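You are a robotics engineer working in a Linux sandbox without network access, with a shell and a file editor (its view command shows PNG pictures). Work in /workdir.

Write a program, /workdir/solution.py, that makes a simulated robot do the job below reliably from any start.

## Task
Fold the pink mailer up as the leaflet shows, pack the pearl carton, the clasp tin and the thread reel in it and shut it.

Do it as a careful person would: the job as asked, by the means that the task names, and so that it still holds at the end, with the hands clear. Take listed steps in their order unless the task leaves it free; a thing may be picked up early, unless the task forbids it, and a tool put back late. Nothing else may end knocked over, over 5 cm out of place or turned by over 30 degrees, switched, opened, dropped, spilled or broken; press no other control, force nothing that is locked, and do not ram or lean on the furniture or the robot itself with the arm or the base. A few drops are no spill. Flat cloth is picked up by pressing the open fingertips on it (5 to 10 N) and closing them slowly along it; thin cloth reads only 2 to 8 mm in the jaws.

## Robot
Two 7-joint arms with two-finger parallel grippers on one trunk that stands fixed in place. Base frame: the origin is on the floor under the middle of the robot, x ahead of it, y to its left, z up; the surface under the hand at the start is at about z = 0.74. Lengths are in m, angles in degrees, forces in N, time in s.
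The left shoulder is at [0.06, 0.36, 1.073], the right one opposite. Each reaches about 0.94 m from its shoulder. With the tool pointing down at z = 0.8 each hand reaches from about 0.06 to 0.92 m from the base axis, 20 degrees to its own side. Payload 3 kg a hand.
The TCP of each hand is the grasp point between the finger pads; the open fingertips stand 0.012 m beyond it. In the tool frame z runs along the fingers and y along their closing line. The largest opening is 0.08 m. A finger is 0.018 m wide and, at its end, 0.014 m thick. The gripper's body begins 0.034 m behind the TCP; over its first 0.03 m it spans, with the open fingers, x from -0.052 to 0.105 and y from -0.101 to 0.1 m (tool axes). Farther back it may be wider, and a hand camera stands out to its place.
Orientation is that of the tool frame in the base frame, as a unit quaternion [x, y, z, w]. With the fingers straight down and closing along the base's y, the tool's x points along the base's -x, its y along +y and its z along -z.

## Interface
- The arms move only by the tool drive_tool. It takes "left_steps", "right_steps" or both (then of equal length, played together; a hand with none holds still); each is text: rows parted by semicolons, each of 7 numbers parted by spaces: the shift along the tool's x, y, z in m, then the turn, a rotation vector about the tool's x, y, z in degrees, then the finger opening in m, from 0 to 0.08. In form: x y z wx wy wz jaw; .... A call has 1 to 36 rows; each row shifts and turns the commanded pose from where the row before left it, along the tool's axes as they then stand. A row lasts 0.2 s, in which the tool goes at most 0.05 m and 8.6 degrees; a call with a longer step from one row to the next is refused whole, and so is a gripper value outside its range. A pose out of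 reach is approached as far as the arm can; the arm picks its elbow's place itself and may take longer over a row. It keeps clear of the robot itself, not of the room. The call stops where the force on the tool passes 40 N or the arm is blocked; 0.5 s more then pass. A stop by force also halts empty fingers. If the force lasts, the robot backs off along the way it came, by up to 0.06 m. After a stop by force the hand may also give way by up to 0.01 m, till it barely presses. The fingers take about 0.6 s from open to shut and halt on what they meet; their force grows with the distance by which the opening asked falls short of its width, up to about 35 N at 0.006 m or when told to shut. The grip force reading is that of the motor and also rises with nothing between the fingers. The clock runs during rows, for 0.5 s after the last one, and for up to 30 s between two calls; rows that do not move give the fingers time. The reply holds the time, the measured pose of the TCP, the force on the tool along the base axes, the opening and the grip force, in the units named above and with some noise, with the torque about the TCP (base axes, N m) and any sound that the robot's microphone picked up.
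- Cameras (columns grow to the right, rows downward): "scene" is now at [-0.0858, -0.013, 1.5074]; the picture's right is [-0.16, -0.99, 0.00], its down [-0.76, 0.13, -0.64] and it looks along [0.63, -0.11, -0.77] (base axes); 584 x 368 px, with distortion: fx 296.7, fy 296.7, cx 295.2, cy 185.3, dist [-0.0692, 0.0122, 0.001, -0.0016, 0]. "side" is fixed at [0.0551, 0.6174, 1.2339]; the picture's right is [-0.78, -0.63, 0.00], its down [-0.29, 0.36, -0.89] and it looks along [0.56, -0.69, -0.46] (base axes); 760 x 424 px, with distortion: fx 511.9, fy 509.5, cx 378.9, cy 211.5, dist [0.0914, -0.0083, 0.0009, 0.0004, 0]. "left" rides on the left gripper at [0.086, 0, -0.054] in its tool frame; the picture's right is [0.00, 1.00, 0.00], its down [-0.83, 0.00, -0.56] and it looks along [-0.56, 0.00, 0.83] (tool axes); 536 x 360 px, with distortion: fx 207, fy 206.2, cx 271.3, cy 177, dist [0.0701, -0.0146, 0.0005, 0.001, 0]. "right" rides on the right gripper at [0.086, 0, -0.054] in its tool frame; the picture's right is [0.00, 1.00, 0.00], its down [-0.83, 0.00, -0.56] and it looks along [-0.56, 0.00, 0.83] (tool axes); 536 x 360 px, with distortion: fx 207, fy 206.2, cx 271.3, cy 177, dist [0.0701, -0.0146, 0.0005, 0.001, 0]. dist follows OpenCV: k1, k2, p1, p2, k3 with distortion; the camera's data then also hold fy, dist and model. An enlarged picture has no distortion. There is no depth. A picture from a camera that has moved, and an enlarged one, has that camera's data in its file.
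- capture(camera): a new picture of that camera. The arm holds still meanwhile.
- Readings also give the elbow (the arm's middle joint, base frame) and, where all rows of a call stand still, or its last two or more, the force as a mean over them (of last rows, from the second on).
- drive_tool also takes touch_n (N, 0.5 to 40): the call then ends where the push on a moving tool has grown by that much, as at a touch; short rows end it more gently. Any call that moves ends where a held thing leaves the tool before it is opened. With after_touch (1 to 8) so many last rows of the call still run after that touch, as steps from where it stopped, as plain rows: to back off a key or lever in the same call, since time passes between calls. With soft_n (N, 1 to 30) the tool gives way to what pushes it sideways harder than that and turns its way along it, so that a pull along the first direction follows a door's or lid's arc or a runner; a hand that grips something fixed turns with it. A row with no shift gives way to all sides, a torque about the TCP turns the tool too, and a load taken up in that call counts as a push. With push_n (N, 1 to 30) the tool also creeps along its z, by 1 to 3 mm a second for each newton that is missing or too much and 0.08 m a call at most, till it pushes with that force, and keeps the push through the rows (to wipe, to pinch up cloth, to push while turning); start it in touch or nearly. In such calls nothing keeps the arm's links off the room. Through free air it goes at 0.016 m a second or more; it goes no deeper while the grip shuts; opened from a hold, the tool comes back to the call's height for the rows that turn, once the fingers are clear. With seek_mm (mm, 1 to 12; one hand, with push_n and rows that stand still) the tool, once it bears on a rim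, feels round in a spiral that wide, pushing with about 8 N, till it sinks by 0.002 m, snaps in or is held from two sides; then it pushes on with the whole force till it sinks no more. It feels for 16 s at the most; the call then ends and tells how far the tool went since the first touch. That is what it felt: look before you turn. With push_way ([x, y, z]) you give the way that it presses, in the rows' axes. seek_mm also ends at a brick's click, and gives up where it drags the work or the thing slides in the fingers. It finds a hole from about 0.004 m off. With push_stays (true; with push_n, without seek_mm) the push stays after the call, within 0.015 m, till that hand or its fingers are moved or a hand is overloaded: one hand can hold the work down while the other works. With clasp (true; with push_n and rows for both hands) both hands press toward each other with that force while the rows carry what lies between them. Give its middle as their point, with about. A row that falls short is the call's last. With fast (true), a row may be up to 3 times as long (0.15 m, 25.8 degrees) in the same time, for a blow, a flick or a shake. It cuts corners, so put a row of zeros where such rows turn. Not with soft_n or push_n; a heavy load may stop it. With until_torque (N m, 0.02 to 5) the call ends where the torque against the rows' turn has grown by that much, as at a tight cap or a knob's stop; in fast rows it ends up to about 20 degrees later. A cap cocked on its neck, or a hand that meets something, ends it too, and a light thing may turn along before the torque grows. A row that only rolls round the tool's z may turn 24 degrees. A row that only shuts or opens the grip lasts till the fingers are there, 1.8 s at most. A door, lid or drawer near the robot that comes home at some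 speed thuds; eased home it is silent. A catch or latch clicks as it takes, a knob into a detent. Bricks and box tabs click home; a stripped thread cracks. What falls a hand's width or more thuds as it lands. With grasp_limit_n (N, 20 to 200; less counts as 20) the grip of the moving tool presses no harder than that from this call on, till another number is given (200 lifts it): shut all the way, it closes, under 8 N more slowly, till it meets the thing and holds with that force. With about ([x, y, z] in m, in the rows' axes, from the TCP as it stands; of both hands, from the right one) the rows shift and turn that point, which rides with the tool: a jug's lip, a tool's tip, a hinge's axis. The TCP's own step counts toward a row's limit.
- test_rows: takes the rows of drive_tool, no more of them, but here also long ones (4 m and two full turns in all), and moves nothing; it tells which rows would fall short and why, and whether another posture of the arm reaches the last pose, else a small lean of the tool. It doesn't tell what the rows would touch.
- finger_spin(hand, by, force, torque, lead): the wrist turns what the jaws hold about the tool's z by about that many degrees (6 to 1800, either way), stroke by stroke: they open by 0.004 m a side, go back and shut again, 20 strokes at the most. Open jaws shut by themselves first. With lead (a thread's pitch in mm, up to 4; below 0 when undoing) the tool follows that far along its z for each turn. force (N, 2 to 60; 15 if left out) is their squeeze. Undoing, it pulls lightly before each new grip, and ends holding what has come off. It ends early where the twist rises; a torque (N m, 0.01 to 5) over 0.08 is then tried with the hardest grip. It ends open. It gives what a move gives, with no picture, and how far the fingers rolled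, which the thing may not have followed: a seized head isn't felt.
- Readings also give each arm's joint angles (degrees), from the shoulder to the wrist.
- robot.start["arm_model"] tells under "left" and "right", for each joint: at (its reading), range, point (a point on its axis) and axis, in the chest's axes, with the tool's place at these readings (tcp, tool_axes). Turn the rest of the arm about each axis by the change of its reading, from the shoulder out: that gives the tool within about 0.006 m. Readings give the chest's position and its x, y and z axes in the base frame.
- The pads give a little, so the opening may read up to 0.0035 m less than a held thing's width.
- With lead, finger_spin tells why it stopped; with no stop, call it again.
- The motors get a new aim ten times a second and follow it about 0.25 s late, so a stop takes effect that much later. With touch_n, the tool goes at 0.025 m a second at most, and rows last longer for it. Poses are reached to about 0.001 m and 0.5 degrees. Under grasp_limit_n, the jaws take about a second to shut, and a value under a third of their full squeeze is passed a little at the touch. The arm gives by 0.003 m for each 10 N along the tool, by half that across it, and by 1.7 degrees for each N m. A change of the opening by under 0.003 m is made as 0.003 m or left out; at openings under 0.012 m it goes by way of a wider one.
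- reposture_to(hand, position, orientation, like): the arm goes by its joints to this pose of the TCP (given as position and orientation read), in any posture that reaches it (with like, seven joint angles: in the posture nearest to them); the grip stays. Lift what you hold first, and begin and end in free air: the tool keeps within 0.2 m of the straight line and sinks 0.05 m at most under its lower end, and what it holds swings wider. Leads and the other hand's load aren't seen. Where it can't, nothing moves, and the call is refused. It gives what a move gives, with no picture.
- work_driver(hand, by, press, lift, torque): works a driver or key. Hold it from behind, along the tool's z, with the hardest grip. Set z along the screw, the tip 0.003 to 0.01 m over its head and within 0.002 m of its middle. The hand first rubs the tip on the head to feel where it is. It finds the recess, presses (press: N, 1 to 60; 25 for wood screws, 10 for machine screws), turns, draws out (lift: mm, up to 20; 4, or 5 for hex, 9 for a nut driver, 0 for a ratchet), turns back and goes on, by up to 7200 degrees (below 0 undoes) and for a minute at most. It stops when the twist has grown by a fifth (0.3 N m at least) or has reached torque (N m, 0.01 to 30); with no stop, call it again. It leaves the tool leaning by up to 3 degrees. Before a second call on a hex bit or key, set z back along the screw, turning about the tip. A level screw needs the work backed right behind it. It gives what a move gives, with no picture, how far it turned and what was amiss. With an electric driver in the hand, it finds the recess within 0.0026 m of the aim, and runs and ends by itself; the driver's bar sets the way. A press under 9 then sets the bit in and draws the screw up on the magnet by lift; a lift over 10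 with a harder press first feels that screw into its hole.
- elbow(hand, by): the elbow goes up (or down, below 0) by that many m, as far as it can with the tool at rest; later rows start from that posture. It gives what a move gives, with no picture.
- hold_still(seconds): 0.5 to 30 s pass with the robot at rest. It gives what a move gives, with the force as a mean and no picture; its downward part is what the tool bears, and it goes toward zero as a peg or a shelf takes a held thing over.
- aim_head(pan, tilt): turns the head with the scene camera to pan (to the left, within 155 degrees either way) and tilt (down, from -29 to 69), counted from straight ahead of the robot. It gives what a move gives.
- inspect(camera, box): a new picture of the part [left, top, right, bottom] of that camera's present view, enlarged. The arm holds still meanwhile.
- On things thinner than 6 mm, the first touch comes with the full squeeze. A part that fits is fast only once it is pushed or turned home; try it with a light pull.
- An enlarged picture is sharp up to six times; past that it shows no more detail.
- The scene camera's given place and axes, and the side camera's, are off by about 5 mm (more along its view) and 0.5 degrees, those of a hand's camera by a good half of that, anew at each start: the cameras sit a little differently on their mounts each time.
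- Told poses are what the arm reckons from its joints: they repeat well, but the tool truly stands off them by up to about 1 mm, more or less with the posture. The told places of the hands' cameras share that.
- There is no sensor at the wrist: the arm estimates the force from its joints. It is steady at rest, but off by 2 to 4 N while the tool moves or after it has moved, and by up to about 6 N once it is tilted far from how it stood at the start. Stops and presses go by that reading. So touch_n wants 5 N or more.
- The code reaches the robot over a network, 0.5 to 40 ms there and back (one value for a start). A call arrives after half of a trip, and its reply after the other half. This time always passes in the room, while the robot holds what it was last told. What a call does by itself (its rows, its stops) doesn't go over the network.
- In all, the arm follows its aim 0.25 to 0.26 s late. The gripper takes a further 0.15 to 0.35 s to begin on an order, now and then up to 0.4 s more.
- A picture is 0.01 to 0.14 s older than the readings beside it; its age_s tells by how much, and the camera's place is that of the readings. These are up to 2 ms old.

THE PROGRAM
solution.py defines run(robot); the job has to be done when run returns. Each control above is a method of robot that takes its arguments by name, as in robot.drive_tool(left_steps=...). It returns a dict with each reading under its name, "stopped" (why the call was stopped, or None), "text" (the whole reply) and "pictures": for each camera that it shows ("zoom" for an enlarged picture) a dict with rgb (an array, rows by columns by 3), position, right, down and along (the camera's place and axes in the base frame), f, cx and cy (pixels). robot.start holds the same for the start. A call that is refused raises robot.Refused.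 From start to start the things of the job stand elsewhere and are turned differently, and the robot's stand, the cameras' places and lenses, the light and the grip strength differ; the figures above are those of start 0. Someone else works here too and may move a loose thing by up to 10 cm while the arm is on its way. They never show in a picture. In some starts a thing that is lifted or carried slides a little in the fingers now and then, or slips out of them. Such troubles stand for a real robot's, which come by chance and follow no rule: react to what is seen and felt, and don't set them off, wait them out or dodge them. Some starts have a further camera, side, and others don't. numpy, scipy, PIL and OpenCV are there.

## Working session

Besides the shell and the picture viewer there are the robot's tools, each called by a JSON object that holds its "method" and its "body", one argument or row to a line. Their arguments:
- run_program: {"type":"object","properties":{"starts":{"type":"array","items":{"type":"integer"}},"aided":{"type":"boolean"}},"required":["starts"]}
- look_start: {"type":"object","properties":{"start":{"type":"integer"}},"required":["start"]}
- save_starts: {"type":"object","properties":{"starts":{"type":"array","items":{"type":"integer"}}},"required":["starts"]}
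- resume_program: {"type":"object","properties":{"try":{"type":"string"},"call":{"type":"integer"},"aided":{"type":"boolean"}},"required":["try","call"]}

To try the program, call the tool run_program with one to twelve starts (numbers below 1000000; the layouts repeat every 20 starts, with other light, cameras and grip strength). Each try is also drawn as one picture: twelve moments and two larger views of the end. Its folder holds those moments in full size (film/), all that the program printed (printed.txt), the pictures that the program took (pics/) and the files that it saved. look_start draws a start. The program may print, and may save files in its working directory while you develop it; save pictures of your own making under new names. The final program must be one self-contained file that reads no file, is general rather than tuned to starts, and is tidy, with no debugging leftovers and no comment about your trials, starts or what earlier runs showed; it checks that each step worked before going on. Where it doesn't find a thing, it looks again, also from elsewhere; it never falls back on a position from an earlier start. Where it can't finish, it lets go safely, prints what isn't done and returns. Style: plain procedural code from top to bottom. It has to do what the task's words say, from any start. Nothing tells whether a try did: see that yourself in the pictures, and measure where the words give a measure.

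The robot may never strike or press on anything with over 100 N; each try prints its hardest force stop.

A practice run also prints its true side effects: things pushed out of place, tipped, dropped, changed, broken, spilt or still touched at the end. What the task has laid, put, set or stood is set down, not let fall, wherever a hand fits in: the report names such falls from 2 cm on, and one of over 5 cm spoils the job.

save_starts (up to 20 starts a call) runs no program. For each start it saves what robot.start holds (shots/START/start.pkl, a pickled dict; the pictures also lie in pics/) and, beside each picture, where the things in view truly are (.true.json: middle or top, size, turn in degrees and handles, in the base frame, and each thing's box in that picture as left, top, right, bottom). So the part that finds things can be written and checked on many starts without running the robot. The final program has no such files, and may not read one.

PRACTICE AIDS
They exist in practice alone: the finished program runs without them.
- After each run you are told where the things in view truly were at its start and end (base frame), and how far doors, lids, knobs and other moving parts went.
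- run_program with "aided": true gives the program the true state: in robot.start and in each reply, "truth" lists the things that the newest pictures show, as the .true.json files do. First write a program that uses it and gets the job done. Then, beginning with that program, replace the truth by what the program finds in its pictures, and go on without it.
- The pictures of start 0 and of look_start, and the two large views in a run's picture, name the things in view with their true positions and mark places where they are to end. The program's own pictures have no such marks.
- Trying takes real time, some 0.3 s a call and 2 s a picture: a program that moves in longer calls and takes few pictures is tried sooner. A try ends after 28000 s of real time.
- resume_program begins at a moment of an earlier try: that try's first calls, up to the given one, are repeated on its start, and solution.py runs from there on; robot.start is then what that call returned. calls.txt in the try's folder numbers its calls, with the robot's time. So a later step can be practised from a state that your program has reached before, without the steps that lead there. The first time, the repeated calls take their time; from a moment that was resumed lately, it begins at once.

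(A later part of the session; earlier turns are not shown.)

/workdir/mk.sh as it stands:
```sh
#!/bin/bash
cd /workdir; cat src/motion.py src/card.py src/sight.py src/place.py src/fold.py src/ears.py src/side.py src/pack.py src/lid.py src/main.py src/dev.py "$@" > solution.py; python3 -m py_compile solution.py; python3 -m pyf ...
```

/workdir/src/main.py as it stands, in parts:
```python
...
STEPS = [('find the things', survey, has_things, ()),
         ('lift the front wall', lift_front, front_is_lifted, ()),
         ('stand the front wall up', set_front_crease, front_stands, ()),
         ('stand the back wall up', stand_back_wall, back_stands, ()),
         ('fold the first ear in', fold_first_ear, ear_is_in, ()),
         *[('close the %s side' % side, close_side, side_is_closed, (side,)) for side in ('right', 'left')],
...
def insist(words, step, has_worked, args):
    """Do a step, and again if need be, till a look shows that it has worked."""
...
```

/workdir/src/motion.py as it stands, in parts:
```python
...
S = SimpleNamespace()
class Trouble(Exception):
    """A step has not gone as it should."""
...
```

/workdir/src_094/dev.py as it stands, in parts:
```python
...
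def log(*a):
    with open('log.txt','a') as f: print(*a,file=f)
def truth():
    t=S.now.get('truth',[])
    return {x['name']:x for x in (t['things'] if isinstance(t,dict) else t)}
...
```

View /workdir/pics/a.png

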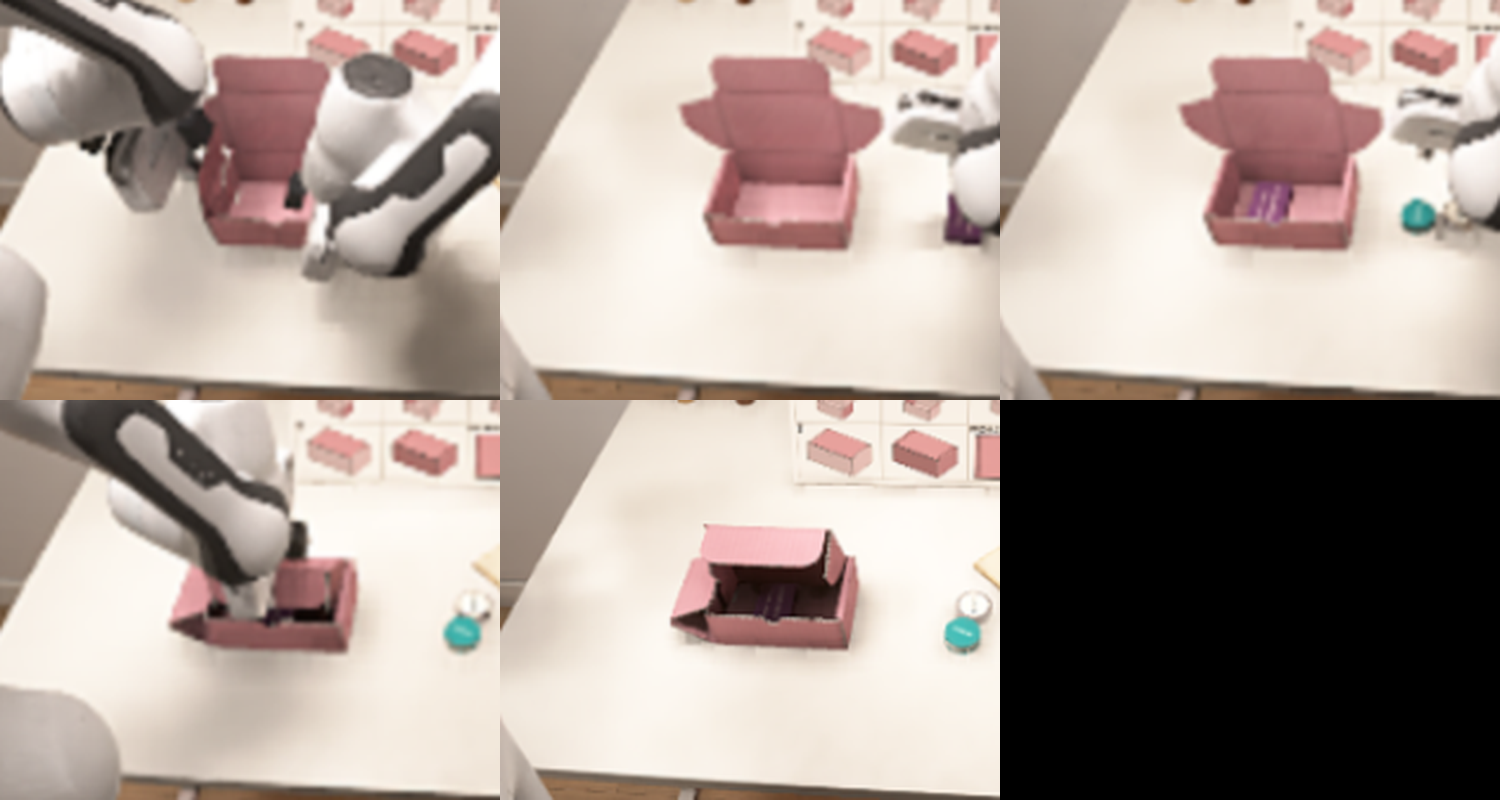

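```bash
cd /workdir && wc runs/098_start115/log.txt runs/097_start115/log.txt; grep -n -i -o '.\{60\}click.\{60\}' runs/098_start115/log.txt | head; echo ---; grep -n -i -o '.\{60\}click.\{60\}' runs/097_start115/log.txt | head; head -c 1500 runs/098_start115/log.txt; cat src/side.py
```

```text
    8   140   741 runs/098_start115/log.txt
  346  6015 30798 runs/097_start115/log.txt
  354  6155 31539 total
---
LOOK  0.47 [490.4 263.6 -89.5] err [ 0.6 -0.6 -0.5]
LOOK  0.31 [486.3 264.7 -94.6] err [ 4.7 -1.7  4.6]
swing right [ -7.  17.  63. 104. -16.  69.  16.] err [-0.1 -0.7 -0.5] L=24 LIW=62 LLW=96 LOW=39 LWT=55 M(0 7 1 y-0 t0) RIW=92 RLW=96 RWT=87 TF=69
swing right [ 62. -10. -42. 140.  -9.  48. -63.] err [-0.2  0.1  0.3] L=24 LBE=87 LFE=83 LIW=62 LLW=96 LOW=39 LWT=55 M(0 7 1 y-0 t0) TF=69
LOOK  0.52 [489.6 263.8 -88.4] err [ 1.4 -0.8 -1.6]
TROUBLE the mailer is not to be made out ['job:1579', 'is_shut:1410']
abort    l[-356.8 17.7 240.0] F[-0 2 -1] g64.8 r[463.2 13.9 240.3] F[-2 -0 0] g79.6 L=24 LIW=62 LLW=96 LOW=39 LWT=55 M(0 7 1 y-0 t0) RIW=92 RLW=96 RWT=87 TF=69 
J [59, -16, -88, 131, -21, 52, -75] [62, -10, -42, 140, -9, 48, -63]


# The side walls

def brace(hand):
    """Hold both walls upright. While the other hand steadies the front wall, this hand's underside draws
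    the folded back ear down and toward it, and its jaws take the front wall over."""
    grip = SimpleNamespace(hand=hand, x=0.074, r=0.0155, lean=10)
    over = lambda y, z, jaw=0.08: on_front(grip, 91.5, jaw, (0, y, z))
    take_front(other(hand), 74, 0.044, 25)
    reach(hand, over(-0.01, 0.09))
    go({hand: over(-0.01, 0.085)}, rest=2)
    go({hand: [over(0.002, 0.016), over(0.03, 0.014)]}, v=0.01)
    go({hand: over(0.03, 0.002)}, v=0.003)
    status('touch')
    go({hand: [over(y, y / 15, 0.006 + 2.45 * y) for y in np.linspace(0.0285, 0, 20)] + [over(0, 0, 0)]}, rest=6)
    status('brace')
    check_pinch(hand)
    let_go(other(hand))
    status('alone', hand[0])


def hold_front(hand, angle):
    """Pinch the front wall of the box near this hand's corner."""
    grip = SimpleNamespace(hand=hand, x=0.055, r=0.04, lean=20)
    reach(hand, on_front(grip, angle, 0.05, r=0.12))
    go({hand: on_front(grip, angle, 0.04, r=0.09)}, v=0.01)
    go({hand: on_front(grip, angle, 0.04)}, v=0.012)
    go({hand: on_front(grip, angle)}, rest=5)
    status('hold', hand[0])
    check_pinch(hand)


def let_go(hand):
    """Open the jaws on the front wall, and draw the hand up and aside."""
    go({hand: shifted(hand, (0, 0.0003, 0), 0.04)}, rest=3, slack=0.02)
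    q = S.aim[hand]
    clear = pose(q.p + turn_of(q.a).apply((0, 0, -0.06)), *q.a, q.jaw, q.on)
    go({hand: [clear, moved(clear, hand, 0.13, -0.03, 0.02)]}, v=0.015)


def at_side_edge(hand, angle, clear=0.0):
    """The flank of a slanted finger against the far edge of the side wall, which stands straight out at this angle."""
    edge = folded('right inner', (0.219 + clear, -0.029), {'right outer': angle})[0]
    return sided(hand, edge, 0, np.interp(angle, (30, 80), (22, 12)), on=(-HALF, 0, TIP - 0.018))


def tipped(q, share):
    return turned(q, (0, 0.054, 0), (-26 * share, 0, 0))


def raise_side_wall(hand):
    """The holding hand tips the mailer, so that a finger gets under the side wall and stands it up."""
    holder, held = other(hand), S.aim[other(hand)]

    def finger(angle, share, clear=0.0):
        q = at_side_edge(hand, angle, clear)
        q.p = tipped(q, share).p
        return q
    swing(hand, moved(at_side_edge(hand, 0, 0.03), hand, 0, 0, 0.13))
    go({holder: [tipped(held, share) for share in (0.33, 0.67, 1)]}, v=0.008)
    go({hand: [finger(0, 1, 0.03), finger(0, 1, 0.003)]}, v=0.015)
    status('under')
    steps = ((0, 1), (6, 1), (12, 1), (18, 0.75), (24, 0.4), (30, 0))
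    go({hand: [finger(*step) for step in steps], holder: [tipped(held, share) for _, share in steps]}, v=0.008)
    go({hand: [at_side_edge(hand, a) for a in range(40, 91, 10)]}, v=0.012, rest=5)
    status('a90')


def roll_over(hand):
    """One finger of the open hand lays the inner wall over the ears."""
    def finger(roll, jaw=0.08):
        top = min(0.85 * roll, 90)
        spot = folded('right inner', (0.2, 0, CARD / 2), {'right outer': 90, 'right top': top, 'right inner': roll - top})[0]
        return sided(hand, spot, -90, 0, 0, jaw, (0, jaw / 2 + 0.012))
    go({hand: [touching(hand, 'right inner', (0.2, 0), {'right outer': 90}, az) for az in (0, -45, -90)]}, v=0.01)
    go({hand: [finger(0, jaw) for jaw in np.linspace(0, 0.08, 11)]}, rest=2)
    go({hand: [finger(roll) for roll in range(15, 91, 15)]}, v=0.005)
    go({hand: shifted(hand, (0, 0, -0.012))}, v=0.003)
    status('p110')
    q = seen_from(S.aim[hand], np.array([0, 0.04 * SIDE[hand], TIP]))
    go({hand: [pose(q.p, *q.a, jaw, (0, jaw / 2 * SIDE[hand])) for jaw in np.linspace(0.076, 0.04, 10)]}, rest=3)


def astride(hand, x, z, jaw):
    return sided(hand, (x, 0.002, z), -90, jaw=jaw)


def press_tabs(hand, is_braced, jaw):
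    """The jaws squeeze the inner wall upright, and the hand's underside presses its tabs into their slots."""
    go({hand: astride(hand, 0.082, 0.024, 0.019)}, v=0.002, rest=2)
    go({hand: astride(hand, 0.083, 0.024, 0.014)}, rest=3)
    go({hand: astride(hand, 0.0845, 0.025, jaw)}, rest=5)
    status('squeeze')
    if gap(hand) > 0.0115:
        raise Trouble('the inner wall does not stand upright')
    go({hand: astride(hand, 0.0845, 0.024, 0.014)}, rest=3)
    if is_braced:
        go({other(hand): shifted(other(hand), (0, 0.0003, 0), 0.008)}, rest=4)
    go({hand: astride(hand, 0.0845, 0.019, 0.014)}, v=0.002, rest=2)
    go({hand: astride(hand, 0.0845, 0.0188, 0.007)}, rest=6)
    bear(hand, 22)
    status('press', hand[0])
    go({hand: shifted(hand, (0, 0, 0.0003), 0.02)}, rest=5, slack=0.02)
    status('open', hand[0])


def latch_side_wall(hand, is_braced):
    """Take the side wall between the fingers, and press it down till its tabs click."""
    clicks = S.clicks
    go({hand: [astride(hand, 0.07, 0.05, 0.04), astride(hand, 0.07, 0.024, 0.04)]}, v=0.004)
    go({hand: [astride(hand, 0.09 - jaw / 2, 0.024, jaw) for jaw in (0.036, 0.032, 0.028, 0.024)]}, rest=2)
    if not is_braced:
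        let_go(other(hand))
    for jaw in (0.0095, 0.0095, 0.0085, 0.0085, 0.0075, 0.0075, 0.0065, 0.0065):
        try:
            press_tabs(hand, is_braced, jaw)
        except Trouble as why:
            print('Pressing the tabs in: %s' % why)
            log('AGAIN', str(why)[:100])
        if felt(hand)[2] < TABLE + 0.014:
            raise Trouble('the side wall is not between the fingers')
        if S.clicks > clicks:
            break
    if is_braced:
        let_go(other(hand))
    bear(hand, 27)
    status('home', hand[0])
    go({hand: astride(hand, 0.0845, 0.1, 0.03)}, v=0.008)
    go({hand: moved(S.aim[hand], hand, 0.15, -0.02, 0.03)})
    log('CLICKS', S.clicks - clicks)
    if S.clicks > clicks:
        S.latched.add(hand)
```

```bash
cd /workdir && cat exp/sab2.py; cat src/dev.py | head -80
```

```text
PLAN={}
def once(key):
    v=PLAN.pop(key,None)
    if v: log('SABOTAGE',key,v)
    return v
_status=status
def status(tag='',hands='lr'):
    _status(tag,hands)
    if once((S.step,tag)): raise Trouble('forced')
_put=put_good
def put_good(name):
    x=once(name)
    if x:
        way=[shifted('right',(0,0,0.034)),in_mailer(0.26,0.05),in_mailer(0.24,0.05)]
        way+=[in_mailer(0.15,0.095)]*(x<0.15)+[in_mailer(x,np.interp(x,(0.15,0.24),(0.095,0.05)))]
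        go({'right':way},v=0.02); go({'right':shifted('right',jaw=0.07)},rest=3); go({'right':shifted('right',jaw=0)},rest=4)
        raise Trouble('forced drop')
    _put(name)
def job():
    c=truth()['pearl carton']['centre']; k=min(range(6),key=lambda k:np.hypot(*(np.array([(628,-228),(345,-266),(488,-178),(445,-362),(802,-183),(418,-156)][k])/1000-c[:2])))
    xs=[(0.15,0.08,0.125),(0.125,0.075,0.15),(0.2,0.085,0.18),(0.02,0.08,0.09),(0.075,0.04,0.21),(0.175,0.08,0.11)][k]
    PLAN.update(zip(GOODS,xs))
    PLAN.update(dict.fromkeys([('shut the lid',t) for t in [('l48','l80'),('l64',),('l12','l56'),('l30','l96'),('l56','l64'),('l80',)][k]],1))
    for step in STEPS:
        S.step=step[0]; insist(*step)
    print('DONE')

import pickle, traceback
np.set_printoptions(precision=1, suppress=True, linewidth=200)
def log(*a):
    with open('log.txt','a') as f: print(*a,file=f)
def truth():
    t=S.now.get('truth',[])
    return {x['name']:x for x in (t['things'] if isinstance(t,dict) else t)}
SEEN={}
def part(n): return truth().get('pink mailer '+n)
def ang(n):
    t=part(n); return t['now'] if t else float('nan')
def true_box():
    m=truth()['pink mailer']; yaw=m['yaw']
    return np.array([m['centre'][0],m['centre'][1],yaw],float)
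def angs():
    T=truth(); o=[]
    for n,t in T.items():
        if 'moves' in t and abs(t['now'])>1.5 and not (abs(t['now']-90)<1.2 and ('ear' in n or 'outer' in n)) and not ('wing' in n and -8<t['now']<0): o.append(''.join(w[0] for w in n.split()[2:]).upper()+'=%.0f'%t['now'])
    m=T.get('pink mailer')
    if m: o.append('M(%.0f %.0f %.0f y%.0f t%s)'%(*to_box(m['centre'])*1000,wrap(m['yaw']-S.box[2]),m['tilt']))
    return ' '.join(sorted(o))
def status(tag='',hands='lr'):
    s='%-8s'%tag
    for h in HANDS:
        if h[0] in hands:
            s+=' %s[%.1f %.1f %.1f] F[%.0f %.0f %.0f]'%(h[0],*to_box(felt(h))*1000,*spin(-S.box[2]).apply(S.now[h+'_contact_force']))
            if gap(h)>0.0005: s+=' g%.1f'%(gap(h)*1000)
    ex=[l for l in S.now['text'].split('\n') if l and not l.startswith(('clock','left_','right_','chest','head pan','left joints allow','right joints allow','stopped in','stops so far'))]
    log(s,angs(),' / '.join(ex)[:200])
def proj(cam,P):
    d=np.atleast_2d(P)-cam['position']; z=d@cam['along']; x=d@cam['right']/z; y=d@cam['down']/z
    if 'dist' in cam:
        k1,k2,p1,p2,k3=cam['dist']; r2=x*x+y*y; f=1+r2*(k1+r2*(k2+r2*k3))
        x,y=x*f+2*p1*x*y+p2*(r2+2*x*x),y*f+p1*(r2+2*y*y)+2*p2*x*y
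    return np.c_[cam['f']*x+cam['cx'],cam.get('fy',cam['f'])*y+cam['cy']]
CAM={}
def shot(cam,p=None,r=0.2):
    if p is None or cam not in CAM or cam in HANDS:
        r_=S.robot.capture(camera=cam); CAM[cam]=r_['pictures'][cam]; S.now=dict(S.now,truth=r_.get('truth',[]))
        if p is None: return CAM[cam]
    c=CAM[cam]; P=to_base(p); u=proj(c,P)[0]; s=c['f']*r/((P-c['position'])@c['along']); h,w=c['rgb'].shape[:2]
    box=[int(max(0,u[0]-s)),int(max(0,u[1]-s*h/w)),int(min(w,u[0]+s)),int(min(h,u[1]+s*h/w))]
    r_=S.robot.inspect(camera=cam,box=box); return r_['pictures']['zoom']
def save(name):
    pickle.dump((S.aim,S.box,{k:{a:b for a,b in v.items()} for k,v in CAM.items()},{k:v for k,v in S.__dict__.items() if k not in('robot','now','aim','box','model','scene','last')}),open('state_%s.pkl'%name,'wb')); log('SAVED',name,'clock',S.now['clock'],'call',S.calls)
def load(path):
    S.aim,S.box,c,o=pickle.load(open('/workdir/runs/'+path,'rb')); CAM.update(c); S.__dict__.update(o); S.scene=view_of('scene',CAM['scene'])
class Proxy:
    def __init__(s,r): s.r=r; s.start=r.start; s.Refused=r.Refused; S.calls=0; S.elbow=0
    def __getattr__(s,n):
        f=getattr(s.r,n)
        def call(**k):
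            o=f(**k); S.calls+=1
            if n in('capture','inspect'): S.last=o
            if n=='capture' and k['camera']=='scene': CAM['scene']=o['pictures']['scene']
            if 'right_elbow' in o:
                if o['right_elbow'][1]<min(S.elbow-0.003,-0.392): log('ELBOW %.0f'%(o['right_elbow'][1]*1000),n)
                S.elbow=o['right_elbow'][1]
            if n!='test_rows':
                ex=[l for l in o['text'].split('\n') if re.search('leant|thud|slid|slip|left the tool|crack|touch',l) and not l.startswith('stops so far')]
                if ex: log('TEXT',S.calls,' / '.join(ex)[:200])
            return o
        return call
def trouble(e):
    log('TROUBLE',str(e)[:160],[f.name+':%d'%f.lineno for f in traceback.extract_tb(e.__traceback__)][1:-1]); status('abort'); joints()
    if hasattr(S,'scene'): look('scene',to_base((0,0,0.05)),0.3)
def note(x): S.score=x
def good_truth(name):
    t=S.last.get('truth',[]); t={x['name']:x for x in (t['things'] if isinstance(t,dict) else t)}.get(name)
    return t and (np.array(t['centre'])*1000,t['yaw'])
_insist=insist
def insist(words,*a):
    log('==',words,'t=%.0f'%S.now['clock']); _insist(words,*a); save(str([w for w,*_ in STEPS].index(words)))
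def stages(a=0,b=99):
    for step in STEPS[a:b]: insist(*step)
_run=run
def run(robot):
    if 'arm_model' not in robot.start: robot.start['arm_model']=pickle.load(open('/workdir/shots/0/start.pkl','rb'))['arm_model']
    for k in ('scene','side'):
```

```bash
cd /workdir && cat > exp/sab3.py <<'E'

PLAN={}
def once(key):
    v=PLAN.pop(key,None)
    if v: log('SABOTAGE',key,v)
    return v
_status=status
def status(tag='',hands='lr'):
    _status(tag,hands)
    if once((S.step,tag)): raise Trouble('forced')
def job():
    c=truth()['pearl carton']['centre']; k=min(range(6),key=lambda k:np.hypot(*(np.array([(628,-228),(345,-266),(488,-178),(445,-362),(802,-183),(418,-156)][k])/1000-c[:2])))
    PLAN.update(dict.fromkeys([('shut the lid',t) for t in [('l30',),('l48',),('l56',),('l64',),('l56',),('l64',)][k]],1))
    for step in STEPS:
        S.step=step[0]; insist(*step)
    print('DONE')
E
./mk.sh exp/sab3.py
```

```text
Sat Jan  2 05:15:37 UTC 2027
```

{"method": "run_program", "body": {
  "starts": [100,101,108,113,115,116],
  "aided": true
}}

```text
start 100: the program ran to its end; ended at 944 s after 380 calls; force stops 0; side effects: none; picture: runs/099_start100/film.png
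truly, at the start (base frame, m): pink mailer middle [0.509, 0.07, 0.741], turned -86.0 degrees; pearl carton middle [0.628, -0.228, 0.759], turned -80.0 degrees; pink mailer inside top [0.513, 0.07, 0.743], turned -86.0 degrees; clasp tin middle [0.549, -0.242, 0.758], turned -84.0 degrees; thread reel middle [0.469, -0.242, 0.758], turned -84.0 degrees; pink mailer back wall middle [0.595, 0.075, 0.741], turned to -0.0 degrees (shut 90.0, open 0.0); pink mailer front wall middle [0.424, 0.064, 0.741], turned to 0.0 degrees (shut 90.0, open 0.0); pink mailer left outer wall middle [0.501, 0.189, 0.741], turned to -0.0 degrees (shut 90.0, open 0.0); pink mailer left back ear middle [0.586, 0.184, 0.741], turned to 0.0 degrees (shut 90.0, open 0.0); pink mailer left front ear middle [0.418, 0.172, 0.741], turned to -0.0 degrees (shut 90.0, open 0.0); beige project board middle [0.549, -0.237, 0.745], turned -84.0 degrees; pink mailer right outer wall middle [0.518, -0.05, 0.741], turned to -0.0 degrees (shut 90.0, open 0.0); pink mailer left wall top middle [0.499, 0.224, 0.741], turned to 0.0 degrees (shut 90.0, open 0.0); pink mailer right back ear middle [0.601, -0.033, 0.741], turned to 0.0 degrees (shut 90.0, open 0.0); pink mailer right front ear middle [0.433, -0.045, 0.741], turned to -0.0 degrees (shut 90.0, open 0.0); pink mailer lid middle [0.678, 0.081, 0.741], turned to -0.0 degrees (shut 90.0, open 0.0)
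truly, at the end (base frame, m): pink mailer middle [0.488, 0.199, 0.741], turned -89.0 degrees; pearl carton middle [0.489, 0.226, 0.752], turned -179.0 degrees; pink mailer inside top [0.492, 0.199, 0.743], turned -89.0 degrees; clasp tin middle [0.488, 0.174, 0.751], turned -38.0 degrees; thread reel middle [0.487, 0.228, 0.769], turned -37.0 degrees; beige project board middle [0.549, -0.237, 0.745], turned -84.0 degrees; pink mailer right wall top middle [0.49, 0.114, 0.805], turned to 88.0 degrees (shut 90.0, open 0.0); pink mailer right outer wall middle [0.49, 0.111, 0.773], turned to 89.6 degrees (shut 90.0, open 0.0); pink mailer left wall top middle [0.487, 0.284, 0.804], turned to 91.2 degrees (shut 90.0, open 0.0); pink mailer right back ear middle [0.519, 0.114, 0.771], turned to 89.5 degrees (shut 90.0, open 0.0); pink mailer right front ear middle [0.459, 0.114, 0.772], turned to 89.5 degrees (shut 90.0, open 0.0); pink mailer right inner wall middle [0.49, 0.118, 0.774], turned to 91.3 degrees (shut 90.0, open 0.0); pink mailer right lid wing middle [0.491, 0.125, 0.779], turned to 97.4 degrees (shut 90.0, open 0.0); teal t-shirt middle [0.706, -0.462, 0.776], its own corners (two of the hem, then the upper outer ends) [[0.71, -0.541, 0.745], [0.702, -0.469, 0.745], [0.804, -0.412, 0.745], [0.629, -0.516, 0.745]], the middle of its top edge [0.729, -0.378, 0.749], 20% lying open; pink mailer left outer wall middle [0.487, 0.288, 0.773], turned to 89.6 degrees (shut 90.0, open 0.0); pink mailer left back ear middle [0.517, 0.285, 0.771], turned to 89.5 degrees (shut 90.0, open 0.0)
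truly, parts that move: pink mailer back wall turns from 90 (shut) to 0 (open) degrees: -0 at the start, -0 to 136.3 on the way, 91 at the end; pink mailer front wall turns from 90 (shut) to 0 (open) degrees: 0 at the start, 0 to 128.6 on the way, 89.4 at the end; pink mailer left outer wall turns from 90 (shut) to 0 (open) degrees: -0 at the start, -0 to 90.4 on the way, 89.6 at the end; pink mailer left back ear turns from 90 (shut) to 0 (open) degrees: 0 at the start, -1.3 to 138.7 on the way, 89.5 at the end; pink mailer left front ear turns from 90 (shut) to 0 (open) degrees: -0 at the start, -0 to 143.6 on the way, 89.5 at the end; pink mailer right outer wall turns from 90 (shut) to 0 (open) degrees: -0 at the start, -0.4 to 90.4 on the way, 89.6 at the end; pink mailer left wall top turns from 90 (shut) to 0 (open) degrees: 0 at the start, 0 to 99.4 on the way, 91.2 at the end; pink mailer right back ear turns from 90 (shut) to 0 (open) degrees: 0 at the start, -2.5 to 128.4 on the way, 89.5 at the end
Pressing the tabs in: the inner wall does not stand upright
Trying to shut the lid: forced
DONE

start 101: the program ran to its end; ended at 1178 s after 484 calls; force stops 0; side effects: none; picture: runs/099_start101/film.png
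truly, at the start (base frame, m): pink mailer middle [0.502, 0.123, 0.741], turned -52.0 degrees; pearl carton middle [0.445, -0.362, 0.759], turned -175.0 degrees; pink mailer inside top [0.505, 0.125, 0.743], turned -52.0 degrees; clasp tin middle [0.438, -0.282, 0.758], turned -179.0 degrees; thread reel middle [0.446, -0.202, 0.758], turned -179.0 degrees; beige project board middle [0.443, -0.282, 0.745], turned -179.0 degrees; teal t-shirt middle [0.706, -0.462, 0.776], its own corners (two of the hem, then the upper outer ends) [[0.71, -0.541, 0.745], [0.702, -0.469, 0.745], [0.804, -0.413, 0.745], [0.629, -0.517, 0.745]], the middle of its top edge [0.729, -0.378, 0.749], 20% lying open; pink mailer right back ear middle [0.636, 0.09, 0.741], turned to 0.0 degrees (shut 90.0, open 0.0); pink mailer right lid wing middle [0.697, 0.149, 0.741], turned to 0.0 degrees (shut 90.0, open 0.0); white basket middle [0.715, -0.465, 0.782], turned 0.0 degrees; pink mailer back wall middle [0.569, 0.176, 0.741], turned to -0.0 degrees (shut 90.0, open 0.0); pink mailer lid middle [0.635, 0.228, 0.741], turned to -0.0 degrees (shut 90.0, open 0.0); pink mailer right outer wall middle [0.577, 0.029, 0.741], turned to -0.0 degrees (shut 90.0, open 0.0); mailer leaflet middle [0.89, 0.025, 0.873], turned -82.0 degrees; pink mailer right wall top middle [0.598, 0.001, 0.741], turned to 0.0 degrees (shut 90.0, open 0.0); pink mailer right inner wall middle [0.62, -0.026, 0.741], turned to 0.0 degrees (shut 90.0, open 0.0)
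truly, at the end (base frame, m): pink mailer middle [0.486, 0.192, 0.741], turned -85.0 degrees; pearl carton middle [0.48, 0.238, 0.752], turned -174.0 degrees; pink mailer inside top [0.49, 0.193, 0.743], turned -85.0 degrees; clasp tin middle [0.487, 0.172, 0.751], turned -129.0 degrees; thread reel middle [0.479, 0.232, 0.769], turned -129.0 degrees; beige project board middle [0.444, -0.282, 0.745], turned -179.0 degrees; pink mailer right wall top middle [0.493, 0.108, 0.805], turned to 89.8 degrees (shut 90.0, open 0.0); pink mailer right lid wing middle [0.49, 0.117, 0.817], turned to 94.4 degrees (shut 90.0, open 0.0); pink mailer right outer wall middle [0.493, 0.104, 0.773], turned to 89.6 degrees (shut 90.0, open 0.0); pink mailer right front ear middle [0.463, 0.105, 0.771], turned to 89.5 degrees (shut 90.0, open 0.0); pink mailer right inner wall middle [0.493, 0.111, 0.774], turned to 89.6 degrees (shut 90.0, open 0.0); pink mailer right back ear middle [0.523, 0.11, 0.771], turned to 89.5 degrees (shut 90.0, open 0.0); pink mailer left wall top middle [0.48, 0.277, 0.805], turned to 90.3 degrees (shut 90.0, open 0.0); pink mailer left lid wing middle [0.478, 0.266, 0.817], turned to 98.4 degrees (shut 90.0, open 0.0); teal t-shirt middle [0.706, -0.462, 0.776], its own corners (two of the hem, then the upper outer ends) [[0.71, -0.541, 0.745], [0.702, -0.469, 0.745], [0.804, -0.413, 0.745], [0.629, -0.517, 0.745]], the middle of its top edge [0.729, -0.378, 0.749], 20% lying open; pink mailer left outer wall middle [0.479, 0.281, 0.773], turned to 89.6 degrees (shut 90.0, open 0.0)
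truly, parts that move: pink mailer right back ear turns from 90 (shut) to 0 (open) degrees: 0 at the start, -2.9 to 130.3 on the way, 89.5 at the end; pink mailer right lid wing turns from 90 (shut) to 0 (open) degrees: 0 at the start, -18.6 to 162 on the way, 94.4 at the end; pink mailer back wall turns from 90 (shut) to 0 (open) degrees: -0 at the start, -0 to 136.6 on the way, 90.3 at the end; pink mailer lid turns from 90 (shut) to 0 (open) degrees: -0 at the start, -6.3 to 86.9 on the way, 53.7 at the end; pink mailer right outer wall turns from 90 (shut) to 0 (open) degrees: -0 at the start, -3.3 to 90.4 on the way, 89.6 at the end; pink mailer right wall top turns from 90 (shut) to 0 (open) degrees: 0 at the start, -0.1 to 98 on the way, 89.8 at the end; pink mailer right inner wall turns from 90 (shut) to 0 (open) degrees: 0 at the start, 0 to 102.4 on the way, 89.6 at the end; pink mailer right front ear turns from 90 (shut) to 0 (open) degrees: -0 at the start, -0 to 149.6 on the way, 89.5 at the end
Trying to shut the lid: forced
Trying to shut the lid: the left hand fell short
Trying to shut the lid: the left hand fell short

start 108: the program ran to its end; ended at 1179 s after 490 calls; force stops 0; side effects: none; picture: runs/099_start108/film.png
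truly, at the start (base frame, m): pink mailer middle [0.599, 0.111, 0.741], turned -17.0 degrees; pearl carton middle [0.802, -0.183, 0.759], turned -96.0 degrees; pink mailer inside top [0.6, 0.115, 0.743], turned -17.0 degrees; clasp tin middle [0.722, -0.173, 0.758], turned -100.0 degrees; thread reel middle [0.645, -0.15, 0.758], turned -100.0 degrees; pink mailer left back ear middle [0.519, 0.223, 0.741], turned to 0.0 degrees (shut 90.0, open 0.0); pink mailer left outer wall middle [0.484, 0.146, 0.741], turned to -0.0 degrees (shut 90.0, open 0.0); pink mailer left lid wing middle [0.551, 0.303, 0.741], turned to 0.0 degrees (shut 90.0, open 0.0); pink mailer left wall top middle [0.45, 0.156, 0.741], turned to 0.0 degrees (shut 90.0, open 0.0); pink mailer back wall middle [0.623, 0.194, 0.741], turned to -0.0 degrees (shut 90.0, open 0.0); pink mailer left inner wall middle [0.418, 0.166, 0.741], turned to 0.0 degrees (shut 90.0, open 0.0); pink mailer lid middle [0.647, 0.274, 0.741], turned to -0.0 degrees (shut 90.0, open 0.0); pink mailer left front ear middle [0.471, 0.062, 0.741], turned to -0.0 degrees (shut 90.0, open 0.0); pink mailer tuck flap middle [0.67, 0.351, 0.741], turned to -0.0 degrees (shut 90.0, open 0.0); pink mailer front wall middle [0.575, 0.03, 0.741], turned to 0.0 degrees (shut 90.0, open 0.0); beige project board middle [0.723, -0.169, 0.745], turned -100.0 degrees
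truly, at the end (base frame, m): pink mailer middle [0.465, 0.186, 0.741], turned -87.0 degrees; pearl carton middle [0.458, 0.232, 0.752], turned -178.0 degrees; pink mailer inside top [0.469, 0.186, 0.743], turned -87.0 degrees; clasp tin middle [0.462, 0.167, 0.751], turned -56.0 degrees; thread reel middle [0.458, 0.225, 0.769], turned -53.0 degrees; beige project board middle [0.724, -0.168, 0.745], turned -100.0 degrees; pink mailer right wall top middle [0.469, 0.101, 0.805], turned to 89.0 degrees (shut 90.0, open 0.0); pink mailer right lid wing middle [0.466, 0.111, 0.817], turned to 95.7 degrees (shut 90.0, open 0.0); pink mailer right outer wall middle [0.469, 0.098, 0.773], turned to 89.6 degrees (shut 90.0, open 0.0); pink mailer right back ear middle [0.499, 0.103, 0.771], turned to 89.5 degrees (shut 90.0, open 0.0); pink mailer right inner wall middle [0.469, 0.105, 0.774], turned to 90.4 degrees (shut 90.0, open 0.0); pink mailer right front ear middle [0.439, 0.1, 0.771], turned to 89.5 degrees (shut 90.0, open 0.0); pink mailer left wall top middle [0.461, 0.271, 0.805], turned to 89.9 degrees (shut 90.0, open 0.0); pink mailer left lid wing middle [0.459, 0.26, 0.817], turned to 96.2 degrees (shut 90.0, open 0.0); pink mailer left outer wall middle [0.46, 0.275, 0.773], turned to 89.6 degrees (shut 90.0, open 0.0); pink mailer left back ear middle [0.491, 0.273, 0.771], turned to 89.5 degrees (shut 90.0, open 0.0)
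truly, parts that move: pink mailer left back ear turns from 90 (shut) to 0 (open) degrees: 0 at the start, -1.2 to 140.8 on the way, 89.5 at the end; pink mailer left outer wall turns from 90 (shut) to 0 (open) degrees: -0 at the start, -0 to 90.4 on the way, 89.6 at the end; pink mailer left lid wing turns from 90 (shut) to 0 (open) degrees: 0 at the start, -0.2 to 162.1 on the way, 96.2 at the end; pink mailer left wall top turns from 90 (shut) to 0 (open) degrees: 0 at the start, 0 to 99.2 on the way, 89.9 at the end; pink mailer back wall turns from 90 (shut) to 0 (open) degrees: -0 at the start, -0.1 to 136.9 on the way, 90.3 at the end; pink mailer left inner wall turns from 90 (shut) to 0 (open) degrees: 0 at the start, 0 to 105.6 on the way, 89.5 at the end; pink mailer lid turns from 90 (shut) to 0 (open) degrees: -0 at the start, -6.1 to 87.4 on the way, 53.9 at the end; pink mailer left front ear turns from 90 (shut) to 0 (open) degrees: -0 at the start, -0 to 142.6 on the way, 89.5 at the end
Trying to shut the lid: forced
Trying to shut the lid: the left hand fell short

start 113: the program ran to its end; ended at 987 s after 396 calls; force stops 0; side effects: none; picture: runs/099_start113/film.png
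truly, at the start (base frame, m): pink mailer middle [0.44, 0.034, 0.741], turned -141.0 degrees; pearl carton middle [0.345, -0.266, 0.759], turned 13.0 degrees; pink mailer inside top [0.443, 0.031, 0.743], turned -141.0 degrees; clasp tin middle [0.363, -0.344, 0.758], turned 9.0 degrees; thread reel middle [0.367, -0.425, 0.758], turned 9.0 degrees; teal t-shirt middle [0.656, -0.512, 0.776], its own corners (two of the hem, then the upper outer ends) [[0.66, -0.591, 0.745], [0.652, -0.519, 0.745], [0.754, -0.462, 0.745], [0.579, -0.566, 0.745]], the middle of its top edge [0.679, -0.428, 0.749], 20% lying open; white basket middle [0.665, -0.515, 0.782], turned 0.0 degrees; beige project board middle [0.358, -0.345, 0.745], turned 9.0 degrees; pink mailer front wall middle [0.386, 0.1, 0.741], turned to 0.0 degrees (shut 90.0, open 0.0); pink mailer right front ear middle [0.303, 0.03, 0.741], turned to -0.0 degrees (shut 90.0, open 0.0); pink mailer right outer wall middle [0.347, -0.042, 0.741], turned to -0.0 degrees (shut 90.0, open 0.0); pink mailer back wall middle [0.494, -0.032, 0.741], turned to -0.0 degrees (shut 90.0, open 0.0); pink mailer left front ear middle [0.47, 0.168, 0.741], turned to -0.0 degrees (shut 90.0, open 0.0); pink mailer left outer wall middle [0.533, 0.11, 0.741], turned to -0.0 degrees (shut 90.0, open 0.0); pink mailer right wall top middle [0.32, -0.064, 0.741], turned to 0.0 degrees (shut 90.0, open 0.0); pink mailer right back ear middle [0.41, -0.1, 0.741], turned to 0.0 degrees (shut 90.0, open 0.0)
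truly, at the end (base frame, m): pink mailer middle [0.503, 0.205, 0.741], turned -90.0 degrees; pearl carton middle [0.504, 0.233, 0.752], turned 1.0 degrees; pink mailer inside top [0.507, 0.205, 0.743], turned -90.0 degrees; clasp tin middle [0.503, 0.178, 0.751], turned 54.0 degrees; thread reel middle [0.5, 0.233, 0.769], turned 55.0 degrees; beige project board middle [0.358, -0.345, 0.745], turned 9.0 degrees; pink mailer right wall top middle [0.503, 0.119, 0.805], turned to 89.3 degrees (shut 90.0, open 0.0); pink mailer left wall top middle [0.503, 0.29, 0.804], turned to 90.7 degrees (shut 90.0, open 0.0); pink mailer right outer wall middle [0.503, 0.116, 0.773], turned to 89.6 degrees (shut 90.0, open 0.0); pink mailer right front ear middle [0.473, 0.119, 0.772], turned to 89.5 degrees (shut 90.0, open 0.0); pink mailer right back ear middle [0.533, 0.119, 0.771], turned to 89.5 degrees (shut 90.0, open 0.0); pink mailer right inner wall middle [0.503, 0.123, 0.774], turned to 90.0 degrees (shut 90.0, open 0.0); pink mailer right lid wing middle [0.505, 0.13, 0.779], turned to 96.5 degrees (shut 90.0, open 0.0); pink mailer left outer wall middle [0.503, 0.293, 0.773], turned to 89.6 degrees (shut 90.0, open 0.0); pink mailer left front ear middle [0.473, 0.29, 0.772], turned to 89.5 degrees (shut 90.0, open 0.0); pink mailer left back ear middle [0.533, 0.29, 0.771], turned to 89.5 degrees (shut 90.0, open 0.0)
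truly, parts that move: pink mailer front wall turns from 90 (shut) to 0 (open) degrees: 0 at the start, 0 to 128.9 on the way, 89.4 at the end; pink mailer right front ear turns from 90 (shut) to 0 (open) degrees: -0 at the start, -0 to 149.3 on the way, 89.5 at the end; pink mailer right outer wall turns from 90 (shut) to 0 (open) degrees: -0 at the start, -0.3 to 90.5 on the way, 89.6 at the end; pink mailer back wall turns from 90 (shut) to 0 (open) degrees: -0 at the start, -0 to 136.4 on the way, 91 at the end; pink mailer left front ear turns from 90 (shut) to 0 (open) degrees: -0 at the start, -0 to 140.6 on the way, 89.5 at the end; pink mailer left outer wall turns from 90 (shut) to 0 (open) degrees: -0 at the start, -0 to 90.4 on the way, 89.6 at the end; pink mailer right wall top turns from 90 (shut) to 0 (open) degrees: 0 at the start, -0.1 to 98.4 on the way, 89.3 at the end; pink mailer right back ear turns from 90 (shut) to 0 (open) degrees: 0 at the start, -2.6 to 131.9 on the way, 89.5 at the end
Trying to shut the lid: forced
DONE

start 115: the program ran to its end; ended at 947 s after 399 calls; force stops 0; side effects: none; picture: runs/099_start115/film.png
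truly, at the start (base frame, m): pink mailer middle [0.457, 0.225, 0.741], turned 8.0 degrees; pearl carton middle [0.488, -0.178, 0.759], turned 138.0 degrees; pink mailer inside top [0.456, 0.229, 0.743], turned 8.0 degrees; clasp tin middle [0.542, -0.118, 0.758], turned 134.0 degrees; thread reel middle [0.605, -0.069, 0.758], turned 134.0 degrees; beige project board middle [0.545, -0.122, 0.745], turned 134.0 degrees; pink mailer back wall middle [0.444, 0.31, 0.741], turned to -0.0 degrees (shut 90.0, open 0.0); teal t-shirt middle [0.656, -0.412, 0.776], its own corners (two of the hem, then the upper outer ends) [[0.66, -0.491, 0.745], [0.652, -0.419, 0.745], [0.754, -0.362, 0.745], [0.579, -0.466, 0.745]], the middle of its top edge [0.679, -0.328, 0.749], 20% lying open; pink mailer right back ear middle [0.552, 0.324, 0.741], turned to 0.0 degrees (shut 90.0, open 0.0); pink mailer lid middle [0.432, 0.393, 0.741], turned to -0.0 degrees (shut 90.0, open 0.0); pink mailer right outer wall middle [0.575, 0.242, 0.741], turned to -0.0 degrees (shut 90.0, open 0.0); white basket middle [0.665, -0.415, 0.782], turned 0.0 degrees; pink mailer left back ear middle [0.337, 0.292, 0.741], turned to 0.0 degrees (shut 90.0, open 0.0); pink mailer right lid wing middle [0.531, 0.407, 0.741], turned to 0.0 degrees (shut 90.0, open 0.0); pink mailer front wall middle [0.469, 0.141, 0.741], turned to 0.0 degrees (shut 90.0, open 0.0); pink mailer right wall top middle [0.61, 0.248, 0.741], turned to 0.0 degrees (shut 90.0, open 0.0)
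truly, at the end (base frame, m): pink mailer middle [0.491, 0.262, 0.741], turned -89.0 degrees; pearl carton middle [0.491, 0.29, 0.752], turned -180.0 degrees; pink mailer inside top [0.495, 0.262, 0.743], turned -89.0 degrees; clasp tin middle [0.493, 0.236, 0.751], turned -179.0 degrees; thread reel middle [0.489, 0.291, 0.769], turned 176.0 degrees; beige project board middle [0.546, -0.122, 0.745], turned 134.0 degrees; pink mailer left lid wing middle [0.5, 0.336, 0.842], turned to 97.6 degrees (shut 90.0, open 0.0); pink mailer left wall top middle [0.49, 0.347, 0.805], turned to 90.2 degrees (shut 90.0, open 0.0); teal t-shirt middle [0.656, -0.412, 0.776], its own corners (two of the hem, then the upper outer ends) [[0.66, -0.491, 0.745], [0.652, -0.419, 0.745], [0.754, -0.362, 0.745], [0.579, -0.466, 0.745]], the middle of its top edge [0.679, -0.328, 0.749], 20% lying open; pink mailer left outer wall middle [0.49, 0.351, 0.773], turned to 89.6 degrees (shut 90.0, open 0.0); pink mailer left back ear middle [0.519, 0.348, 0.771], turned to 89.5 degrees (shut 90.0, open 0.0); pink mailer left inner wall middle [0.49, 0.343, 0.774], turned to 89.2 degrees (shut 90.0, open 0.0); pink mailer left front ear middle [0.459, 0.347, 0.772], turned to 89.5 degrees (shut 90.0, open 0.0); white basket middle [0.665, -0.415, 0.782], turned 0.0 degrees; pink mailer tuck flap middle [0.472, 0.262, 0.898], turned to 67.6 degrees (shut 90.0, open 0.0); pink mailer lid middle [0.522, 0.263, 0.852], turned to 24.0 degrees (shut 90.0, open 0.0)
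truly, parts that move: pink mailer back wall turns from 90 (shut) to 0 (open) degrees: -0 at the start, -0 to 136.3 on the way, 91.1 at the end; pink mailer right back ear turns from 90 (shut) to 0 (open) degrees: 0 at the start, -2.4 to 131.2 on the way, 89.5 at the end; pink mailer lid turns from 90 (shut) to 0 (open) degrees: -0 at the start, -6.4 to 48.9 on the way, 24 at the end; pink mailer right outer wall turns from 90 (shut) to 0 (open) degrees: -0 at the start, -0.2 to 90.4 on the way, 89.6 at the end; pink mailer left back ear turns from 90 (shut) to 0 (open) degrees: 0 at the start, -1.3 to 136.9 on the way, 89.5 at the end; pink mailer right lid wing turns from 90 (shut) to 0 (open) degrees: 0 at the start, -21 to 161.9 on the way, 96.7 at the end; pink mailer front wall turns from 90 (shut) to 0 (open) degrees: 0 at the start, 0 to 129 on the way, 89.4 at the end; pink mailer right wall top turns from 90 (shut) to 0 (open) degrees: 0 at the start, -0.1 to 98.1 on the way, 87.2 at the end
Pressing the tabs in: the inner wall does not stand upright
Pressing the tabs in: the inner wall does not stand upright
Pressing the tabs in: the inner wall does not stand upright
Pressing the tabs in: the inner wall does not stand upright
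Trying to shut the lid: forced

start 116: the program ran to its end; ended at 1176 s after 491 calls; force stops 1, the hardest at 54 N; side effects: none; picture: runs/099_start116/film.png
truly, at the start (base frame, m): pink mailer middle [0.473, 0.212, 0.741], turned -165.0 degrees; pearl carton middle [0.418, -0.156, 0.759], turned 3.0 degrees; pink mailer inside top [0.474, 0.208, 0.743], turned -165.0 degrees; clasp tin middle [0.422, -0.236, 0.758], turned -1.0 degrees; thread reel middle [0.412, -0.316, 0.758], turned -1.0 degrees; pink mailer left wall top middle [0.623, 0.252, 0.741], turned to 0.0 degrees (shut 90.0, open 0.0); pink mailer left inner wall middle [0.656, 0.261, 0.741], turned to 0.0 degrees (shut 90.0, open 0.0); pink mailer left outer wall middle [0.589, 0.243, 0.741], turned to -0.0 degrees (shut 90.0, open 0.0); pink mailer left front ear middle [0.556, 0.321, 0.741], turned to -0.0 degrees (shut 90.0, open 0.0); beige project board middle [0.417, -0.236, 0.745], turned -1.0 degrees; pink mailer left back ear middle [0.6, 0.159, 0.741], turned to 0.0 degrees (shut 90.0, open 0.0); teal t-shirt middle [0.706, -0.412, 0.776], its own corners (two of the hem, then the upper outer ends) [[0.71, -0.491, 0.745], [0.702, -0.419, 0.745], [0.804, -0.362, 0.745], [0.629, -0.466, 0.745]], the middle of its top edge [0.729, -0.328, 0.749], 20% lying open; pink mailer front wall middle [0.451, 0.294, 0.741], turned to 0.0 degrees (shut 90.0, open 0.0); pink mailer tuck flap middle [0.538, -0.029, 0.741], turned to -0.0 degrees (shut 90.0, open 0.0); white basket middle [0.715, -0.415, 0.782], turned 0.0 degrees; pink mailer back wall middle [0.495, 0.129, 0.741], turned to -0.0 degrees (shut 90.0, open 0.0)
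truly, at the end (base frame, m): pink mailer middle [0.44, 0.199, 0.741], turned -85.0 degrees; pearl carton middle [0.433, 0.243, 0.752], turned 5.0 degrees; pink mailer inside top [0.444, 0.199, 0.743], turned -85.0 degrees; clasp tin middle [0.44, 0.171, 0.751], turned 49.0 degrees; thread reel middle [0.434, 0.237, 0.769], turned 49.0 degrees; beige project board middle [0.417, -0.236, 0.745], turned -1.0 degrees; teal t-shirt middle [0.706, -0.412, 0.776], its own corners (two of the hem, then the upper outer ends) [[0.71, -0.491, 0.745], [0.702, -0.419, 0.745], [0.804, -0.362, 0.745], [0.629, -0.466, 0.745]], the middle of its top edge [0.729, -0.328, 0.749], 20% lying open; pink mailer right wall top middle [0.447, 0.114, 0.805], turned to 88.2 degrees (shut 90.0, open 0.0); pink mailer right lid wing middle [0.443, 0.125, 0.816], turned to 97.1 degrees (shut 90.0, open 0.0); white basket middle [0.715, -0.415, 0.782], turned 0.0 degrees; pink mailer right outer wall middle [0.448, 0.111, 0.773], turned to 89.6 degrees (shut 90.0, open 0.0); pink mailer right back ear middle [0.477, 0.117, 0.771], turned to 89.5 degrees (shut 90.0, open 0.0); pink mailer right inner wall middle [0.447, 0.118, 0.774], turned to 91.1 degrees (shut 90.0, open 0.0); pink mailer left wall top middle [0.433, 0.284, 0.805], turned to 89.4 degrees (shut 90.0, open 0.0); pink mailer right front ear middle [0.418, 0.112, 0.771], turned to 89.5 degrees (shut 90.0, open 0.0); pink mailer left lid wing middle [0.431, 0.273, 0.816], turned to 97.0 degrees (shut 90.0, open 0.0)
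truly, parts that move: pink mailer left wall top turns from 90 (shut) to 0 (open) degrees: 0 at the start, -0.1 to 98.6 on the way, 89.4 at the end; pink mailer left inner wall turns from 90 (shut) to 0 (open) degrees: 0 at the start, 0 to 106.8 on the way, 89.9 at the end; pink mailer left outer wall turns from 90 (shut) to 0 (open) degrees: -0 at the start, -0 to 90.4 on the way, 89.6 at the end; pink mailer left front ear turns from 90 (shut) to 0 (open) degrees: -0 at the start, -0 to 141.2 on the way, 89.5 at the end; pink mailer left back ear turns from 90 (shut) to 0 (open) degrees: 0 at the start, -1.3 to 134.9 on the way, 89.5 at the end; pink mailer front wall turns from 90 (shut) to 0 (open) degrees: 0 at the start, 0 to 129 on the way, 90.7 at the end; pink mailer tuck flap turns from 90 (shut) to 0 (open) degrees: -0 at the start, -0 to 115.7 on the way, 54.7 at the end; pink mailer back wall turns from 90 (shut) to 0 (open) degrees: -0 at the start, -0 to 136.2 on the way, 90.8 at the end
Pressing the tabs in: the inner wall does not stand upright
Pressing the tabs in: the inner wall does not stand upright
Pressing the tabs in: the inner wall does not stand upright
Trying to shut the lid: forced
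Trying to shut the lid: stopped in row 7 (left hand): the force on the tool passed its limit at 54 N (the readings are from after the stop); the commanded pose is now the measured one
```

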